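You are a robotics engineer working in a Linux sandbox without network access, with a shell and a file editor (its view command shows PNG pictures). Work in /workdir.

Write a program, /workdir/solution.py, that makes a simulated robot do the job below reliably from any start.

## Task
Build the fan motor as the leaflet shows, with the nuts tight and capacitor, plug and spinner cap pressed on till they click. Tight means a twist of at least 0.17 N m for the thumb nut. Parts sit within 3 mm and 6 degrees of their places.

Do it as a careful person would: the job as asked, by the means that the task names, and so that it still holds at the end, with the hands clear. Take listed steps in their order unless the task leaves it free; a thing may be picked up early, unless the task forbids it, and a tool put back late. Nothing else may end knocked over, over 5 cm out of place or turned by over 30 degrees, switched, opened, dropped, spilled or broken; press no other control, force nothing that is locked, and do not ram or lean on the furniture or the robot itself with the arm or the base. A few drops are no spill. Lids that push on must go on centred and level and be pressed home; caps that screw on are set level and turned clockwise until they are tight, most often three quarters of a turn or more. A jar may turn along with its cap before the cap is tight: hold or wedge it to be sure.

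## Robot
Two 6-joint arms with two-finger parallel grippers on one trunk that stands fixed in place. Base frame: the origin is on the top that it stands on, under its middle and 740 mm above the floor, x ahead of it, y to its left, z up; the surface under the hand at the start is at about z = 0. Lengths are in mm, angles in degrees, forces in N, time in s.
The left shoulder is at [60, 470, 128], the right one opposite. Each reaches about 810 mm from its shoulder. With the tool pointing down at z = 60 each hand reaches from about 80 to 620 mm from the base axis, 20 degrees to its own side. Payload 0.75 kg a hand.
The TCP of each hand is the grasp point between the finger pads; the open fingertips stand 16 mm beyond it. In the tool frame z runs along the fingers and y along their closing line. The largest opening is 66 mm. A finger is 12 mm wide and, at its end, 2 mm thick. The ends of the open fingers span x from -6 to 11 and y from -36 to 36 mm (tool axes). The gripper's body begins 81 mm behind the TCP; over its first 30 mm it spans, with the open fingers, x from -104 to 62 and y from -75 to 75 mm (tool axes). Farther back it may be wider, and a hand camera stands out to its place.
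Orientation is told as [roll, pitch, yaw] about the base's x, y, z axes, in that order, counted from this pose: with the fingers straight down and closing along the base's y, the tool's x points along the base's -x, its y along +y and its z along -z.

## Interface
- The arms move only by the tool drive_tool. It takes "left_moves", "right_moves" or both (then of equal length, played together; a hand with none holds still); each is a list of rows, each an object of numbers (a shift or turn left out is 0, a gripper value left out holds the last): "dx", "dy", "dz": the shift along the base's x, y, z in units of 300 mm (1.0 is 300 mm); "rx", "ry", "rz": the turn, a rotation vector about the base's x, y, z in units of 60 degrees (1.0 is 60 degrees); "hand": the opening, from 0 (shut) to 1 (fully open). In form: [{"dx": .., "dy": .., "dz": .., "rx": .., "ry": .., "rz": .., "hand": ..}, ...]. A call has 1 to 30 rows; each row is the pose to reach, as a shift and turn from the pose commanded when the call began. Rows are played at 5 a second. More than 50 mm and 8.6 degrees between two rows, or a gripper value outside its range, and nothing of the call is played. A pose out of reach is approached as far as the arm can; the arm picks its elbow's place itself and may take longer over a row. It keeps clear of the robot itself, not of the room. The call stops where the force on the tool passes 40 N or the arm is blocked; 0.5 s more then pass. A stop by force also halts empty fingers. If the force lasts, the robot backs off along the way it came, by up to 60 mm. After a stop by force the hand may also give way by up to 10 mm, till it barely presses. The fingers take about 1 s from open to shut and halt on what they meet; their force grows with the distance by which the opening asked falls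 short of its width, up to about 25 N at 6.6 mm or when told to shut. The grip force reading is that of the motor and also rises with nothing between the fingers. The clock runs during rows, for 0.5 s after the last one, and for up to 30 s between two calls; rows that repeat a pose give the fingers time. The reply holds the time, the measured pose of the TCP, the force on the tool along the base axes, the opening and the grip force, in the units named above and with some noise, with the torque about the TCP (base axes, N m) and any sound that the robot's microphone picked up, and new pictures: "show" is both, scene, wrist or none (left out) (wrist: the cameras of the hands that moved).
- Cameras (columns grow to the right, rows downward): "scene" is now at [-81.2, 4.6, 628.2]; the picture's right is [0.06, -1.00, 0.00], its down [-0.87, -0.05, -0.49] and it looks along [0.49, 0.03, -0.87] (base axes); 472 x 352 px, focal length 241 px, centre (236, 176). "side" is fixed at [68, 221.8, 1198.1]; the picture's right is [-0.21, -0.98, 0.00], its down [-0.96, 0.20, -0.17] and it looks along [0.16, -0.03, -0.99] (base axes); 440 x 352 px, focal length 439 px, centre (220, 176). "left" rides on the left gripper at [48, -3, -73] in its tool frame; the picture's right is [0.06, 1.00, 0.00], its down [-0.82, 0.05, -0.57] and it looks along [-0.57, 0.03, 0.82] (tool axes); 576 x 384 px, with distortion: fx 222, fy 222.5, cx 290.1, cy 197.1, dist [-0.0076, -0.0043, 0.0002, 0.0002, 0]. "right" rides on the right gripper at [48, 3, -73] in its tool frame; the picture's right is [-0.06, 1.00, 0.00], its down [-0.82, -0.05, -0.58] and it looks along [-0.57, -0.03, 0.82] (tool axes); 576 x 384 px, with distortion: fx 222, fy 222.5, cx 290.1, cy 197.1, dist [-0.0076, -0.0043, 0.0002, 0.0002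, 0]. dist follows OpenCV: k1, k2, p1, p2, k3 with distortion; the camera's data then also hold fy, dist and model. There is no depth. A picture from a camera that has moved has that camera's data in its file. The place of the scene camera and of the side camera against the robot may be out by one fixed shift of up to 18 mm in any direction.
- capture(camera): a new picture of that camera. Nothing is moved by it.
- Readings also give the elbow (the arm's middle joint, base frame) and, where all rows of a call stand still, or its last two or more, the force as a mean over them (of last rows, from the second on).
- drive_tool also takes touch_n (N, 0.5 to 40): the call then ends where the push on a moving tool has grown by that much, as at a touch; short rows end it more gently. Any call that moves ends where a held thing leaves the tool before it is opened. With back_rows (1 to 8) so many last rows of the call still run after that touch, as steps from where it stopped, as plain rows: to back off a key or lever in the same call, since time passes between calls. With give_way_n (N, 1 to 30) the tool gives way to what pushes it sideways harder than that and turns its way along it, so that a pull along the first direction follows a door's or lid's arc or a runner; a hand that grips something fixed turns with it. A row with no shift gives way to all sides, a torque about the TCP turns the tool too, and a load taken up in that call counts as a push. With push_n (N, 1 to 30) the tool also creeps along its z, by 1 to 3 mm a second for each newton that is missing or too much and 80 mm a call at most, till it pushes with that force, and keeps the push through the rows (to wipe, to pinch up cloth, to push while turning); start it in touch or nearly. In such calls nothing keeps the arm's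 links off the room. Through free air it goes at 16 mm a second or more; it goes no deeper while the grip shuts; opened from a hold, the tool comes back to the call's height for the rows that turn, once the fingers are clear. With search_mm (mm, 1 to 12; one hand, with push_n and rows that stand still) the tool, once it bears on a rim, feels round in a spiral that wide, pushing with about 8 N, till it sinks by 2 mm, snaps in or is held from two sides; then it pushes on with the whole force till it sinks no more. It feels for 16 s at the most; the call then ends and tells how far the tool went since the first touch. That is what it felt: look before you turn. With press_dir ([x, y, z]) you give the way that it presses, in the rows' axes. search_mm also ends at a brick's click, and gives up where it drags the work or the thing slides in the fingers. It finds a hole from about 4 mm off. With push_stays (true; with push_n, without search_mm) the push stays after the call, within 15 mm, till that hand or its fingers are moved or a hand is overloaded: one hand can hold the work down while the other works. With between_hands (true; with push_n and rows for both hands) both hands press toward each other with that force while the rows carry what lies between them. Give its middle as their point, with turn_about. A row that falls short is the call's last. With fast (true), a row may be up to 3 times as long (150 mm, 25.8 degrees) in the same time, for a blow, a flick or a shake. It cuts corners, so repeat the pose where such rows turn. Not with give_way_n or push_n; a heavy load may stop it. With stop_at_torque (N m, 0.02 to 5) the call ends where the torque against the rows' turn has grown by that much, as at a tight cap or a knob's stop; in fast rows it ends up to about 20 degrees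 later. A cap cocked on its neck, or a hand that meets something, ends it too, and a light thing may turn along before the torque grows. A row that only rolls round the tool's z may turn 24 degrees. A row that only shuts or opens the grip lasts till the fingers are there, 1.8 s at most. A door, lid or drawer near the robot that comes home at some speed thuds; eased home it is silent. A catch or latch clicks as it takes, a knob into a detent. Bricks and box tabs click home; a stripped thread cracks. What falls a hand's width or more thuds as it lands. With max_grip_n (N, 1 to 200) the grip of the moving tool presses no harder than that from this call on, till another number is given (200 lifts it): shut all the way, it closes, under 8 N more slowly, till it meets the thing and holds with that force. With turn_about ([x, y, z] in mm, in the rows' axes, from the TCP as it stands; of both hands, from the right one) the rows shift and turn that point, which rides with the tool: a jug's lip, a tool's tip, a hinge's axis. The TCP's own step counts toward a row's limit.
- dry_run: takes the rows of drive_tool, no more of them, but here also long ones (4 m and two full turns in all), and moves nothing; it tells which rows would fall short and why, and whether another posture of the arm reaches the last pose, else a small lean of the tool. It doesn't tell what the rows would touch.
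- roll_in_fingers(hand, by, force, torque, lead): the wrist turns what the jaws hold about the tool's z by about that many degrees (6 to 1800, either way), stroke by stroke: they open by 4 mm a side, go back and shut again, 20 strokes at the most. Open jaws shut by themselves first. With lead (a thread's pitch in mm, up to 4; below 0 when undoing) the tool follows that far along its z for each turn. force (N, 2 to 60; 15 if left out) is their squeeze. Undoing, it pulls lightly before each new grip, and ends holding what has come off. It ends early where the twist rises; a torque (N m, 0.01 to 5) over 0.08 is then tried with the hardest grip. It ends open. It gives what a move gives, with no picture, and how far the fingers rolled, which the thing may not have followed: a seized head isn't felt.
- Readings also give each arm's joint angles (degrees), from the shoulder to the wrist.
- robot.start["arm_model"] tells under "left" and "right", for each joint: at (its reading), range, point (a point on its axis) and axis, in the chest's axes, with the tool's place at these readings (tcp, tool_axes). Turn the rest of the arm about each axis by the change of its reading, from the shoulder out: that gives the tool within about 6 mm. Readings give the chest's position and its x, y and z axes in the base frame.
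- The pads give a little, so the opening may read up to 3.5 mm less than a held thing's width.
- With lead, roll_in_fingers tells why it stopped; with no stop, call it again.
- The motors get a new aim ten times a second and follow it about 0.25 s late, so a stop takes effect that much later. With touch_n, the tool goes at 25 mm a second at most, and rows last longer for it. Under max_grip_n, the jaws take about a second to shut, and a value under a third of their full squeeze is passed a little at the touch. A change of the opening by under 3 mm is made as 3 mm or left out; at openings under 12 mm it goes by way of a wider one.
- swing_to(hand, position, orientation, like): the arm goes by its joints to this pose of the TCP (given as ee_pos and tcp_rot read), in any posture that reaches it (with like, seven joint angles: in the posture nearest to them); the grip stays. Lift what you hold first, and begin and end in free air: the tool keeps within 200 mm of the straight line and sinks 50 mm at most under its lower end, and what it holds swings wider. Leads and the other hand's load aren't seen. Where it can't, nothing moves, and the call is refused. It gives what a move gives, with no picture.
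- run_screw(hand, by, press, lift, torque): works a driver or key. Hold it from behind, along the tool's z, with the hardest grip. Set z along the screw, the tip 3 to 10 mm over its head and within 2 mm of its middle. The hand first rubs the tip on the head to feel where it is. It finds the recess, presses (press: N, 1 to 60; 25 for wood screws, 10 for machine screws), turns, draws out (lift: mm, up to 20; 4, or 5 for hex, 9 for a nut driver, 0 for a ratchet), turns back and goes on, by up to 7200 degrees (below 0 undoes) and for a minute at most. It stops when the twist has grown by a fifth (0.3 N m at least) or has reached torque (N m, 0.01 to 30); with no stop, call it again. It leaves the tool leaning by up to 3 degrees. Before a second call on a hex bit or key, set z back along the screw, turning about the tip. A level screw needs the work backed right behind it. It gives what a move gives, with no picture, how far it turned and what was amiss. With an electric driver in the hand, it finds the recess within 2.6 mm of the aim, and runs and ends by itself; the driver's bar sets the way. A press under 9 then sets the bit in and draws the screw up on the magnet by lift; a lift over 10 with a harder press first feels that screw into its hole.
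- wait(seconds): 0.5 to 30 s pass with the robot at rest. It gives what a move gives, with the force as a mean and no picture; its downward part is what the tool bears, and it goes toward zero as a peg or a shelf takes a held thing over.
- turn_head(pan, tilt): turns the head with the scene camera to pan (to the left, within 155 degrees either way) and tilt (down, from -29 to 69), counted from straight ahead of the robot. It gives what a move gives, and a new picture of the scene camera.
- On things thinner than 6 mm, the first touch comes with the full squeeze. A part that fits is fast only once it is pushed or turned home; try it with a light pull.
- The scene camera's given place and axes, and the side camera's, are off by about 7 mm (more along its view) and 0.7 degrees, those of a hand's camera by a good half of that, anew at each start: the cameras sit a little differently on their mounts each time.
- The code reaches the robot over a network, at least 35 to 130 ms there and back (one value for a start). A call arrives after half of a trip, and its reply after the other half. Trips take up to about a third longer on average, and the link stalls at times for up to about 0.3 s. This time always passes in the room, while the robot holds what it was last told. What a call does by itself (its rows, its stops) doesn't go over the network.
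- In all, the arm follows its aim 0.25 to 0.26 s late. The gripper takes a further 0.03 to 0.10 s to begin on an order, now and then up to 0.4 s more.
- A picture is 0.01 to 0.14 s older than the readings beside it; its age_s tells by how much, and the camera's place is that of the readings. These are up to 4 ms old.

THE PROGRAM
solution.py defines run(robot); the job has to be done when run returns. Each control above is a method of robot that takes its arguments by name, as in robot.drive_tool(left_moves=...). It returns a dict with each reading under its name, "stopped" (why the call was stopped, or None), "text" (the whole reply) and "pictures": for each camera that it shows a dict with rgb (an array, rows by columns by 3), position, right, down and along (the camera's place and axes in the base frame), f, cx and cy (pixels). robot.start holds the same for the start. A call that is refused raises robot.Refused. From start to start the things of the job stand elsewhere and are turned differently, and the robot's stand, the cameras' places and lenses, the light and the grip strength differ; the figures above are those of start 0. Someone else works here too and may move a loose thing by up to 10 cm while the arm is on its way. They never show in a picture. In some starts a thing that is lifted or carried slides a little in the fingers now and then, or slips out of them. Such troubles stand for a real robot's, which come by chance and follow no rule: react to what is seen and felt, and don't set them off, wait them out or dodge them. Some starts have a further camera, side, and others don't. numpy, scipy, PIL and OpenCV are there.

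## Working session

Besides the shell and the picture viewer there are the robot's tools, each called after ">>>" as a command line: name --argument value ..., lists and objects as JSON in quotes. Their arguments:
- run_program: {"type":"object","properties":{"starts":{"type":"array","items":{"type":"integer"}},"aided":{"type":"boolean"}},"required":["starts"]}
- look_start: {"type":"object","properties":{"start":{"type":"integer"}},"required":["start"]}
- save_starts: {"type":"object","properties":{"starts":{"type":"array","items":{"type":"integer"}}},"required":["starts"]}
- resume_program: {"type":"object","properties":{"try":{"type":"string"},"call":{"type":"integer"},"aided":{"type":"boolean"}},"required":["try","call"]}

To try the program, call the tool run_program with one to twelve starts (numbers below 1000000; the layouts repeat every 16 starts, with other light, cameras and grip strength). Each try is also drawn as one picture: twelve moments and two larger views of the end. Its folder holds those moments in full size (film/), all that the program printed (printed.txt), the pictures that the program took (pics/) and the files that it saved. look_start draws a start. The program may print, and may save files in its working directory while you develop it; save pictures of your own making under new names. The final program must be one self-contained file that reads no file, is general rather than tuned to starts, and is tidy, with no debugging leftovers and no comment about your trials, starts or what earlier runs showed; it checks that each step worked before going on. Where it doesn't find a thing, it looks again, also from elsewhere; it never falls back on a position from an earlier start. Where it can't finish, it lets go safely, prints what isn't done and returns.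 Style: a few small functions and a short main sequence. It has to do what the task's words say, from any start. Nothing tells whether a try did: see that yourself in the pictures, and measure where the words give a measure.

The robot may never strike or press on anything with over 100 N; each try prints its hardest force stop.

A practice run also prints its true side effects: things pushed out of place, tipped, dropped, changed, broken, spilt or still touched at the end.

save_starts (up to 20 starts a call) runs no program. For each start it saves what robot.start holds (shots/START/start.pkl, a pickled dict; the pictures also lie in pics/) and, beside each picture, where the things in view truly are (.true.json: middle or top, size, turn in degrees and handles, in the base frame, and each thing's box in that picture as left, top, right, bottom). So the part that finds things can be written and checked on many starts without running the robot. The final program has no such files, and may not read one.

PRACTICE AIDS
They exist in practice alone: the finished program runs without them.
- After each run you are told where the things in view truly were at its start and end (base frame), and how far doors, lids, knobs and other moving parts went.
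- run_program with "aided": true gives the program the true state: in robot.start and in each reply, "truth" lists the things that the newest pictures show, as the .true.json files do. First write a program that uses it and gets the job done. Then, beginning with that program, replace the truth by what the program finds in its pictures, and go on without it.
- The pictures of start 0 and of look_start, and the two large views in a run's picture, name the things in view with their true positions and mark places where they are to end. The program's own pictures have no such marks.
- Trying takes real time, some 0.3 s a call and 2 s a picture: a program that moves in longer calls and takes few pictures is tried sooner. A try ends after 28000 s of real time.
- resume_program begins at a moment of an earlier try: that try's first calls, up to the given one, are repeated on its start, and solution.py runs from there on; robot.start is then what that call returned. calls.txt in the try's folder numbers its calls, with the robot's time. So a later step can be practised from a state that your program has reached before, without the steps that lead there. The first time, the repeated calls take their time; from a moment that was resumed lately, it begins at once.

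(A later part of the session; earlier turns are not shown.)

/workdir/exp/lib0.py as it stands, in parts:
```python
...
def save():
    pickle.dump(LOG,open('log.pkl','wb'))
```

>>> run_program --starts '[132,136,138,144,149,150,153,156,174]'

```text
start 132: the program ran to its end; ended at 628 s after 176 calls; force stops 0; side effects: none; picture: runs/027_start132/film.png
truly, at the start (base frame, mm): motor bearing middle [532.0, -167.0, 5.0], turned 129.0 degrees; stator yoke middle [163.0, 317.0, 13.0], turned -167.0 degrees; red wound pole middle [178.0, 141.0, 26.0], turned -4.0 degrees; yellow wound pole middle [162.0, -34.0, 26.0], turned 94.0 degrees; red wound pole middle [476.0, -192.0, 26.0], turned 172.0 degrees; yellow wound pole middle [302.0, -155.0, 38.0], turned 4.0 degrees; rotor middle [328.0, -276.0, 71.0], turned 48.0 degrees; brass spacer middle [302.0, -57.0, 19.0], turned 149.0 degrees; motor bearing middle [235.0, 204.0, 11.0], turned 101.0 degrees; front end shield middle [338.0, 385.0, 19.0], turned -112.0 degrees; drive collar middle [107.0, 157.0, 5.0], turned -46.0 degrees; fan impeller middle [349.0, 593.0, 13.0], turned -109.0 degrees; thumb nut middle [408.0, 274.0, 8.0], turned -13.0 degrees; thumb nut middle [179.0, -201.0, 11.0], turned -86.0 degrees; thumb nut middle [450.0, -20.0, 8.0], turned 58.0 degrees; thumb nut middle [427.0, -120.0, 20.0], turned -131.0 degrees
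truly, at the end (base frame, mm): motor bearing middle [532.0, -167.0, 5.0], turned 129.0 degrees; stator yoke middle [318.0, 180.0, 53.0], turned -180.0 degrees; red wound pole middle [317.0, 213.0, 54.0], turned 90.0 degrees; yellow wound pole middle [162.0, -34.0, 26.0], turned 94.0 degrees; red wound pole middle [601.0, -190.0, 14.0], turned -60.0 degrees; yellow wound pole middle [302.0, -155.0, 38.0], turned 4.0 degrees; rotor middle [328.0, -276.0, 71.0], turned 48.0 degrees; brass spacer middle [302.0, -57.0, 19.0], turned 149.0 degrees; motor bearing middle [318.0, 180.0, 29.0], turned 99.0 degrees; front end shield middle [338.0, 385.0, 19.0], turned -112.0 degrees; drive collar middle [107.0, 157.0, 5.0], turned -46.0 degrees; fan impeller middle [349.0, 593.0, 13.0], turned -109.0 degrees; thumb nut middle [408.0, 274.0, 8.0], turned -13.0 degrees; thumb nut middle [179.0, -201.0, 11.0], turned -86.0 degrees; thumb nut middle [450.0, -20.0, 8.0], turned 58.0 degrees; thumb nut middle [427.0, -120.0, 20.0], turned -131.0 degrees
Mishap: the bearing is no longer where it was.
Mishap: the red pole slipped out of the fingers.
Mishap: the hand has no room to take the red pole.
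Mishap: the hand has no room to take the red pole.
Mishap: the hand has no room to take the red pole.
Mishap: the hand has no room to take the red pole.
Mishap: the hand has no room to take the red pole.
Mishap: the hand has no room to take the red pole.
Mishap: the hand has no room to take the red pole.
Mishap: the hand has no room to take the red pole.
Stopped, as the hand has no room to take the red pole. Not fitted: red pole, yellow pole, yellow pole, rotor, spacer, bearing, end shield, thumb nut, thumb nut, thumb nut, thumb nut, plug, capacitor, drive collar, impeller, spinner cap

start 136: the program ran to its end; ended at 2128 s after 924 calls; force stops 0; side effects: none; picture: runs/027_start136/film.png
truly, at the start (base frame, mm): motor bearing middle [446.0, 87.0, 10.0], turned -175.0 degrees; stator yoke middle [246.0, 366.0, 13.0], turned -73.0 degrees; red wound pole middle [194.0, -51.0, 26.0], turned 128.0 degrees; yellow wound pole middle [187.0, -136.0, 26.0], turned 69.0 degrees; red wound pole middle [191.0, 23.0, 26.0], turned 133.0 degrees; yellow wound pole middle [539.0, -125.0, 14.0], turned -109.0 degrees; rotor middle [483.0, -155.0, 83.0], turned 174.0 degrees; brass spacer middle [512.0, 153.0, 7.0], turned -156.0 degrees; motor bearing middle [259.0, 156.0, 5.0], turned 22.0 degrees; front end shield middle [397.0, 374.0, 19.0], turned -116.0 degrees; drive collar middle [203.0, 169.0, 5.0], turned -25.0 degrees; fan impeller middle [309.0, 621.0, 13.0], turned -116.0 degrees; thumb nut middle [340.0, -62.0, 20.0], turned 50.0 degrees; thumb nut middle [330.0, -265.0, 8.0], turned 147.0 degrees; thumb nut middle [388.0, -247.0, 8.0], turned 1.0 degrees; thumb nut middle [416.0, 23.0, 20.0], turned -55.0 degrees
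truly, at the end (base frame, mm): motor bearing middle [368.0, 179.0, 89.0], turned -142.0 degrees; stator yoke middle [368.0, 179.0, 53.0], turned -90.0 degrees; red wound pole middle [368.0, 147.0, 54.0], turned -90.0 degrees; yellow wound pole middle [401.0, 179.0, 54.0], turned 0.0 degrees; red wound pole middle [368.0, 212.0, 54.0], turned 90.0 degrees; yellow wound pole middle [335.0, 180.0, 54.0], turned 180.0 degrees; rotor middle [368.0, 180.0, 95.0], turned -151.0 degrees; motor bearing middle [368.0, 180.0, 29.0], turned 80.0 degrees; front end shield middle [369.0, 179.0, 85.0], turned 180.0 degrees; drive collar middle [368.0, 180.0, 122.0], turned -18.0 degrees; fan impeller middle [362.0, 169.0, 140.0], turned -119.0 degrees; thumb nut middle [326.0, 222.0, 104.0], turned 54.0 degrees; thumb nut middle [326.0, 138.0, 104.0], turned -161.0 degrees; thumb nut middle [410.0, 138.0, 104.0], turned -10.0 degrees; thumb nut middle [410.0, 222.0, 104.0], turned -73.0 degrees; fan capacitor middle [368.0, 95.0, 39.0], turned -90.0 degrees
Mishap: the yellow pole slipped out of the fingers.
The motor is built.

start 138: the program ran to its end; ended at 1510 s after 803 calls; force stops 0; side effects: none; picture: runs/027_start138/film.png
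truly, at the start (base frame, mm): motor bearing middle [358.0, 267.0, 5.0], turned 146.0 degrees; stator yoke middle [149.0, 260.0, 13.0], turned -101.0 degrees; red wound pole middle [234.0, 38.0, 26.0], turned 25.0 degrees; yellow wound pole middle [449.0, -80.0, 26.0], turned -39.0 degrees; red wound pole middle [413.0, 61.0, 26.0], turned -106.0 degrees; yellow wound pole middle [459.0, -270.0, 26.0], turned 87.0 degrees; rotor middle [360.0, -300.0, 71.0], turned -77.0 degrees; brass spacer middle [287.0, -173.0, 19.0], turned -22.0 degrees; motor bearing middle [574.0, -226.0, 5.0], turned 80.0 degrees; front end shield middle [315.0, 374.0, 19.0], turned 176.0 degrees; drive collar middle [116.0, 77.0, 5.0], turned 173.0 degrees; fan impeller middle [288.0, 594.0, 13.0], turned 3.0 degrees; thumb nut middle [374.0, -210.0, 20.0], turned 83.0 degrees; thumb nut middle [172.0, -150.0, 11.0], turned -94.0 degrees; thumb nut middle [341.0, -145.0, 20.0], turned -68.0 degrees; thumb nut middle [201.0, 126.0, 8.0], turned -152.0 degrees
truly, at the end (base frame, mm): motor bearing middle [318.0, 130.0, 29.0], turned 8.0 degrees; stator yoke middle [319.0, 130.0, 53.0], turned -90.0 degrees; red wound pole middle [319.0, 97.0, 54.0], turned -90.0 degrees; yellow wound pole middle [404.0, 275.0, 26.0], turned 31.0 degrees; red wound pole middle [319.0, 163.0, 54.0], turned 90.0 degrees; yellow wound pole middle [334.0, 131.0, 45.0], turned 0.0 degrees; rotor middle [360.0, -300.0, 71.0], turned -77.0 degrees; brass spacer middle [287.0, -173.0, 19.0], turned -22.0 degrees; motor bearing middle [574.0, -226.0, 5.0], turned 80.0 degrees; front end shield middle [315.0, 374.0, 19.0], turned 176.0 degrees; drive collar middle [116.0, 77.0, 5.0], turned 173.0 degrees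; fan impeller middle [288.0, 594.0, 13.0], turned 3.0 degrees; thumb nut middle [374.0, -210.0, 20.0], turned 83.0 degrees; thumb nut middle [172.0, -150.0, 11.0], turned -94.0 degrees; thumb nut middle [341.0, -145.0, 20.0], turned -68.0 degrees; thumb nut middle [201.0, 126.0, 8.0], turned -152.0 degrees
Mishap: the yellow pole does not sit fast in its place.
Mishap: the yellow pole is no longer where it was.
Mishap: the yellow pole would not go in.
Mishap: the yellow pole would not go in.
Mishap: the yellow pole would not go in.
Mishap: the yellow pole would not go in.
Mishap: the yellow pole would not go in.
Mishap: the yellow pole would not go in.
Mishap: the yellow pole would not go in.
Stopped, as the yellow pole would not go in. Not fitted: yellow pole, yellow pole, rotor, spacer, bearing, end shield, thumb nut, thumb nut, thumb nut, thumb nut, plug, capacitor, drive collar, impeller, spinner cap

start 144: the program ran to its end; ended at 1976 s after 847 calls; force stops 0; side effects: none; picture: runs/027_start144/film.png
truly, at the start (base frame, mm): motor bearing middle [335.0, -163.0, 17.0], turned -141.0 degrees; stator yoke middle [187.0, 283.0, 13.0], turned 146.0 degrees; red wound pole middle [444.0, 149.0, 26.0], turned -32.0 degrees; yellow wound pole middle [318.0, -324.0, 26.0], turned -176.0 degrees; red wound pole middle [172.0, -84.0, 26.0], turned -23.0 degrees; yellow wound pole middle [159.0, 16.0, 26.0], turned 40.0 degrees; rotor middle [487.0, -215.0, 71.0], turned 118.0 degrees; brass spacer middle [252.0, 72.0, 17.0], turned 73.0 degrees; motor bearing middle [415.0, 72.0, 5.0], turned 11.0 degrees; front end shield middle [401.0, 283.0, 19.0], turned 63.0 degrees; drive collar middle [480.0, -298.0, 5.0], turned -21.0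 degrees; fan impeller middle [407.0, 558.0, 13.0], turned 11.0 degrees; thumb nut middle [171.0, 77.0, 8.0], turned 36.0 degrees; thumb nut middle [249.0, 137.0, 18.0], turned 157.0 degrees; thumb nut middle [138.0, 135.0, 8.0], turned -25.0 degrees; thumb nut middle [203.0, 134.0, 8.0], turned 96.0 degrees
truly, at the end (base frame, mm): motor bearing middle [318.0, 130.0, 89.0], turned -78.0 degrees; stator yoke middle [318.0, 131.0, 53.0], turned 90.0 degrees; yellow wound pole middle [285.0, 131.0, 54.0], turned 180.0 degrees; red wound pole middle [318.0, 163.0, 54.0], turned 90.0 degrees; yellow wound pole middle [351.0, 131.0, 54.0], turned 0.0 degrees; rotor middle [318.0, 130.0, 95.0], turned 140.0 degrees; brass spacer middle [318.0, 131.0, 77.0], turned 82.0 degrees; motor bearing middle [318.0, 130.0, 29.0], turned 79.0 degrees; front end shield middle [318.0, 130.0, 85.0], turned 0.0 degrees; fan impeller middle [331.0, 130.0, 140.0], turned 0.0 degrees; thumb nut middle [360.0, 172.0, 104.0], turned 59.0 degrees; thumb nut middle [360.0, 88.0, 104.0], turned -86.0 degrees; thumb nut middle [276.0, 172.0, 104.0], turned 1.0 degrees; thumb nut middle [276.0, 88.0, 104.0], turned 81.0 degrees; fan capacitor middle [318.0, 45.0, 39.0], turned -90.0 degrees; link plug middle [318.0, 215.0, 38.0], turned 90.0 degrees
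The motor is built.

start 149: the program ran to its end; ended at 2252 s after 971 calls; force stops 0; side effects: none; picture: runs/027_start149/film.png
truly, at the start (base frame, mm): motor bearing middle [389.0, 261.0, 15.0], turned 169.0 degrees; stator yoke middle [122.0, 252.0, 13.0], turned -79.0 degrees; red wound pole middle [179.0, 148.0, 26.0], turned 102.0 degrees; yellow wound pole middle [457.0, -164.0, 26.0], turned 45.0 degrees; red wound pole middle [378.0, -203.0, 26.0], turned 93.0 degrees; yellow wound pole middle [308.0, -194.0, 26.0], turned -80.0 degrees; rotor middle [424.0, 39.0, 83.0], turned 104.0 degrees; brass spacer middle [429.0, 119.0, 7.0], turned 102.0 degrees; motor bearing middle [319.0, 81.0, 17.0], turned 66.0 degrees; front end shield middle [334.0, 429.0, 19.0], turned -87.0 degrees; drive collar middle [211.0, 110.0, 11.0], turned -176.0 degrees; fan impeller middle [332.0, 623.0, 13.0], turned -93.0 degrees; thumb nut middle [143.0, 24.0, 8.0], turned 54.0 degrees; thumb nut middle [286.0, -94.0, 20.0], turned -45.0 degrees; thumb nut middle [138.0, -64.0, 8.0], turned -2.0 degrees; thumb nut middle [447.0, -105.0, 8.0], turned -11.0 degrees
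truly, at the end (base frame, mm): motor bearing middle [318.0, 231.0, 89.0], turned 157.0 degrees; stator yoke middle [318.0, 230.0, 53.0], turned -89.0 degrees; red wound pole middle [318.0, 262.0, 54.0], turned 91.0 degrees; yellow wound pole middle [285.0, 229.0, 54.0], turned -179.0 degrees; red wound pole middle [318.0, 197.0, 54.0], turned -90.0 degrees; yellow wound pole middle [351.0, 230.0, 54.0], turned 0.0 degrees; rotor middle [319.0, 230.0, 95.0], turned 111.0 degrees; brass spacer middle [319.0, 231.0, 77.0], turned 63.0 degrees; motor bearing middle [319.0, 230.0, 29.0], turned 28.0 degrees; front end shield middle [318.0, 231.0, 85.0], turned -180.0 degrees; drive collar middle [319.0, 231.0, 122.0], turned -77.0 degrees; fan impeller middle [313.0, 219.0, 140.0], turned -120.0 degrees; thumb nut middle [360.0, 272.0, 104.0], turned 29.0 degrees; thumb nut middle [276.0, 188.0, 104.0], turned 22.0 degrees; thumb nut middle [276.0, 272.0, 104.0], turned 60.0 degrees; thumb nut middle [360.0, 188.0, 104.0], turned -13.0 degrees
Mishap: the plug slipped out of the fingers.
Mishap: the plug is no longer where it was.
The motor is built.

start 150: the program ran to its end; ended at 2086 s after 911 calls; force stops 0; side effects: none; picture: runs/027_start150/film.png
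truly, at the start (base frame, mm): motor bearing middle [226.0, 159.0, 5.0], turned 136.0 degrees; stator yoke middle [236.0, 325.0, 13.0], turned -143.0 degrees; red wound pole middle [501.0, -124.0, 26.0], turned -40.0 degrees; yellow wound pole middle [390.0, 31.0, 26.0], turned 53.0 degrees; red wound pole middle [357.0, -204.0, 38.0], turned -100.0 degrees; yellow wound pole middle [258.0, -93.0, 38.0], turned 3.0 degrees; rotor middle [426.0, -319.0, 71.0], turned -75.0 degrees; brass spacer middle [456.0, -150.0, 7.0], turned -79.0 degrees; motor bearing middle [411.0, 212.0, 5.0], turned 179.0 degrees; front end shield middle [386.0, 341.0, 19.0], turned -80.0 degrees; drive collar middle [81.0, -157.0, 5.0], turned 119.0 degrees; fan impeller middle [357.0, 550.0, 13.0], turned -16.0 degrees; thumb nut middle [377.0, -97.0, 20.0], turned 114.0 degrees; thumb nut middle [161.0, -37.0, 8.0], turned 101.0 degrees; thumb nut middle [281.0, -282.0, 20.0], turned 119.0 degrees; thumb nut middle [424.0, 99.0, 8.0], turned 45.0 degrees
truly, at the end (base frame, mm): motor bearing middle [318.0, 130.0, 89.0], turned 123.0 degrees; stator yoke middle [318.0, 131.0, 53.0], turned -90.0 degrees; red wound pole middle [318.0, 98.0, 54.0], turned -90.0 degrees; yellow wound pole middle [351.0, 131.0, 54.0], turned 0.0 degrees; red wound pole middle [318.0, 163.0, 54.0], turned 90.0 degrees; yellow wound pole middle [285.0, 131.0, 54.0], turned 180.0 degrees; rotor middle [318.0, 130.0, 95.0], turned 10.0 degrees; brass spacer middle [318.0, 130.0, 77.0], turned -15.0 degrees; motor bearing middle [318.0, 130.0, 29.0], turned -165.0 degrees; front end shield middle [318.0, 130.0, 85.0], turned -90.0 degrees; drive collar middle [318.0, 130.0, 122.0], turned 140.0 degrees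; fan impeller middle [312.0, 119.0, 140.0], turned -119.0 degrees; thumb nut middle [276.0, 88.0, 104.0], turned 118.0 degrees; thumb nut middle [360.0, 172.0, 104.0], turned 122.0 degrees; thumb nut middle [360.0, 88.0, 104.0], turned -121.0 degrees; fan capacitor middle [318.0, 45.0, 39.0], turned -90.0 degrees
The motor is built.

start 153: the program ran to its end; ended at 2182 s after 937 calls; force stops 0; side effects: none; picture: runs/027_start153/film.png
truly, at the start (base frame, mm): motor bearing middle [136.0, 124.0, 5.0], turned -156.0 degrees; stator yoke middle [231.0, 319.0, 13.0], turned -96.0 degrees; red wound pole middle [175.0, -20.0, 38.0], turned 104.0 degrees; yellow wound pole middle [148.0, 75.0, 26.0], turned -1.0 degrees; red wound pole middle [411.0, 169.0, 26.0], turned 40.0 degrees; yellow wound pole middle [107.0, -286.0, 14.0], turned -112.0 degrees; rotor middle [98.0, -164.0, 71.0], turned 27.0 degrees; brass spacer middle [256.0, 101.0, 17.0], turned 51.0 degrees; motor bearing middle [206.0, 105.0, 5.0], turned 8.0 degrees; front end shield middle [371.0, 311.0, 19.0], turned -78.0 degrees; drive collar middle [453.0, -239.0, 5.0], turned -58.0 degrees; fan impeller middle [265.0, 537.0, 13.0], turned -118.0 degrees; thumb nut middle [491.0, -138.0, 8.0], turned 125.0 degrees; thumb nut middle [291.0, -89.0, 20.0], turned 122.0 degrees; thumb nut middle [357.0, -336.0, 8.0], turned -167.0 degrees; thumb nut middle [343.0, -235.0, 20.0], turned 152.0 degrees
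truly, at the end (base frame, mm): motor bearing middle [318.0, 130.0, 29.0], turned -157.0 degrees; stator yoke middle [317.0, 130.0, 53.0], turned -90.0 degrees; red wound pole middle [317.0, 163.0, 54.0], turned 90.0 degrees; yellow wound pole middle [350.0, 130.0, 54.0], turned 0.0 degrees; red wound pole middle [317.0, 97.0, 54.0], turned -90.0 degrees; yellow wound pole middle [285.0, 130.0, 54.0], turned 180.0 degrees; rotor middle [317.0, 130.0, 95.0], turned 75.0 degrees; motor bearing middle [317.0, 130.0, 89.0], turned -30.0 degrees; front end shield middle [317.0, 130.0, 85.0], turned -90.0 degrees; drive collar middle [317.0, 130.0, 122.0], turned 32.0 degrees; fan impeller middle [311.0, 119.0, 140.0], turned -120.0 degrees; thumb nut middle [360.0, 88.0, 104.0], turned 166.0 degrees; thumb nut middle [360.0, 172.0, 104.0], turned 98.0 degrees; thumb nut middle [276.0, 172.0, 104.0], turned -107.0 degrees; thumb nut middle [276.0, 88.0, 104.0], turned -155.0 degrees; fan capacitor middle [318.0, 45.0, 39.0], turned -90.0 degrees
The motor is built.

start 156: the program ran to its end; ended at 2439 s after 1055 calls; force stops 0; side effects: none; picture: runs/027_start156/film.png
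truly, at the start (base frame, mm): motor bearing middle [441.0, 128.0, 5.0], turned -25.0 degrees; stator yoke middle [119.0, 278.0, 13.0], turned -16.0 degrees; red wound pole middle [215.0, 49.0, 26.0], turned 168.0 degrees; yellow wound pole middle [200.0, -123.0, 38.0], turned 39.0 degrees; red wound pole middle [134.0, -186.0, 14.0], turned -118.0 degrees; yellow wound pole middle [366.0, 33.0, 26.0], turned 18.0 degrees; rotor middle [457.0, -126.0, 71.0], turned 69.0 degrees; motor bearing middle [344.0, -138.0, 17.0], turned 91.0 degrees; front end shield middle [409.0, 302.0, 19.0], turned -70.0 degrees; drive collar middle [418.0, -76.0, 17.0], turned -88.0 degrees; fan impeller middle [411.0, 524.0, 13.0], turned 53.0 degrees; thumb nut middle [268.0, 275.0, 8.0], turned 100.0 degrees; thumb nut middle [135.0, 22.0, 8.0], turned -94.0 degrees; thumb nut middle [132.0, -158.0, 8.0], turned 77.0 degrees; thumb nut middle [339.0, -285.0, 20.0], turned 96.0 degrees; fan capacitor middle [472.0, 47.0, 8.0], turned 13.0 degrees
truly, at the end (base frame, mm): motor bearing middle [317.0, 130.0, 29.0], turned 30.0 degrees; stator yoke middle [318.0, 131.0, 53.0], turned -90.0 degrees; red wound pole middle [318.0, 163.0, 54.0], turned 90.0 degrees; yellow wound pole middle [285.0, 131.0, 54.0], turned -180.0 degrees; red wound pole middle [318.0, 98.0, 54.0], turned -90.0 degrees; yellow wound pole middle [350.0, 131.0, 54.0], turned 0.0 degrees; rotor middle [318.0, 130.0, 95.0], turned 155.0 degrees; motor bearing middle [318.0, 131.0, 89.0], turned 164.0 degrees; front end shield middle [318.0, 131.0, 85.0], turned 180.0 degrees; fan impeller middle [330.0, 130.0, 140.0], turned 0.0 degrees; thumb nut middle [360.0, 172.0, 104.0], turned 20.0 degrees; thumb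 nut middle [360.0, 88.0, 104.0], turned -146.0 degrees; thumb nut middle [276.0, 172.0, 104.0], turned 117.0 degrees; thumb nut middle [276.0, 88.0, 104.0], turned 135.0 degrees; fan capacitor middle [318.0, 45.0, 39.0], turned 90.0 degrees; link plug middle [318.0, 215.0, 38.0], turned 90.0 degrees
Mishap: the stator yoke slipped out of the fingers.
Mishap: the yellow pole slipped out of the fingers.
Mishap: the thumb nut slipped out of the fingers.
Mishap: the thumb nut slipped out of the fingers.
Mishap: the thumb nut slipped out of the fingers.
The motor is built.

start 174: the program ran to its end; ended at 2452 s after 1091 calls; force stops 0; side effects: none; picture: runs/027_start174/film.png
truly, at the start (base frame, mm): motor bearing middle [242.0, -313.0, 12.0], turned -45.0 degrees; stator yoke middle [181.0, 287.0, 13.0], turned -152.0 degrees; red wound pole middle [147.0, -104.0, 14.0], turned -169.0 degrees; yellow wound pole middle [522.0, -279.0, 26.0], turned -33.0 degrees; red wound pole middle [203.0, -36.0, 14.0], turned -64.0 degrees; yellow wound pole middle [402.0, -56.0, 38.0], turned 155.0 degrees; rotor middle [370.0, -376.0, 71.0], turned 93.0 degrees; motor bearing middle [255.0, 20.0, 5.0], turned -163.0 degrees; front end shield middle [486.0, 333.0, 19.0], turned 81.0 degrees; drive collar middle [392.0, -161.0, 17.0], turned -172.0 degrees; fan impeller middle [296.0, 492.0, 13.0], turned -6.0 degrees; thumb nut middle [203.0, -236.0, 8.0], turned 97.0 degrees; thumb nut middle [196.0, -175.0, 8.0], turned -93.0 degrees; thumb nut middle [182.0, 107.0, 8.0], turned 134.0 degrees; thumb nut middle [318.0, -58.0, 20.0], turned -156.0 degrees; fan capacitor middle [303.0, -170.0, 20.0], turned 95.0 degrees
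truly, at the end (base frame, mm): motor bearing middle [367.0, 81.0, 89.0], turned 91.0 degrees; stator yoke middle [367.0, 81.0, 53.0], turned -90.0 degrees; red wound pole middle [368.0, 113.0, 54.0], turned 90.0 degrees; yellow wound pole middle [335.0, 81.0, 54.0], turned 180.0 degrees; red wound pole middle [367.0, 48.0, 54.0], turned -90.0 degrees; yellow wound pole middle [400.0, 80.0, 54.0], turned 0.0 degrees; rotor middle [368.0, 80.0, 95.0], turned 98.0 degrees; motor bearing middle [368.0, 80.0, 29.0], turned -125.0 degrees; front end shield middle [367.0, 80.0, 85.0], turned 90.0 degrees; drive collar middle [367.0, 80.0, 122.0], turned -112.0 degrees; fan impeller middle [380.0, 80.0, 140.0], turned 0.0 degrees; thumb nut middle [326.0, 38.0, 104.0], turned 48.0 degrees; thumb nut middle [410.0, 38.0, 104.0], turned -29.0 degrees; thumb nut middle [410.0, 122.0, 104.0], turned 144.0 degrees; thumb nut middle [326.0, 122.0, 104.0], turned 104.0 degrees; fan capacitor middle [368.0, -5.0, 39.0], turned 89.0 degrees
Mishap: the yellow pole slipped out of the fingers.
Mishap: the fingers missed the thumb nut.
Mishap: a move was refused (row 1 steps farther than a row can; nothing moved).
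The motor is built.
```

```bash
cd /workdir; cmp solution.py solution_027.py && echo same; python3 - <<'E'
from PIL import Image, ImageDraw
S=(132,138,136,144,149,150,153,156,174)
W=Image.new('RGB',(660*3,270*3))
for i,s in enumerate(S):
    im=Image.open(f'runs/027_start{s}/film.png').convert('RGB'); w,h=im.size
    im=im.crop((0,h-int(w*0.41),w,h)).resize((660,270)); ImageDraw.Draw(im).text((5,5),str(s),fill='red'); W.paste(im,(660*(i%3),270*(i//3)))
W.save('view/end.png')
E
```

```text
same
```

View /workdir/view/end.png

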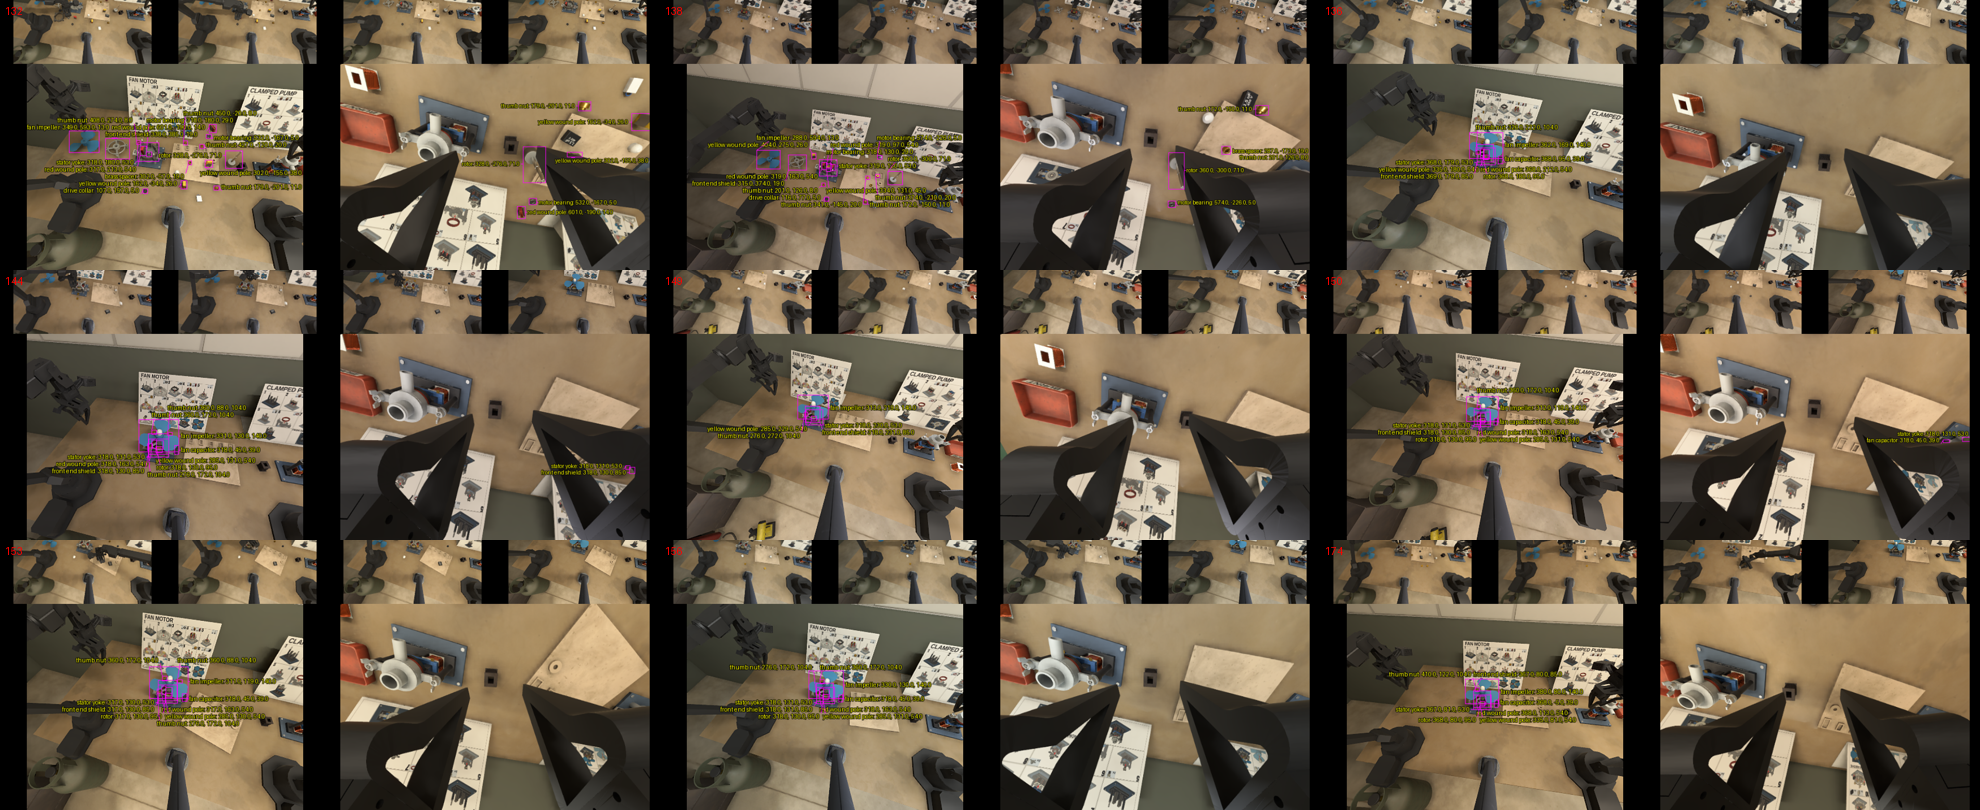

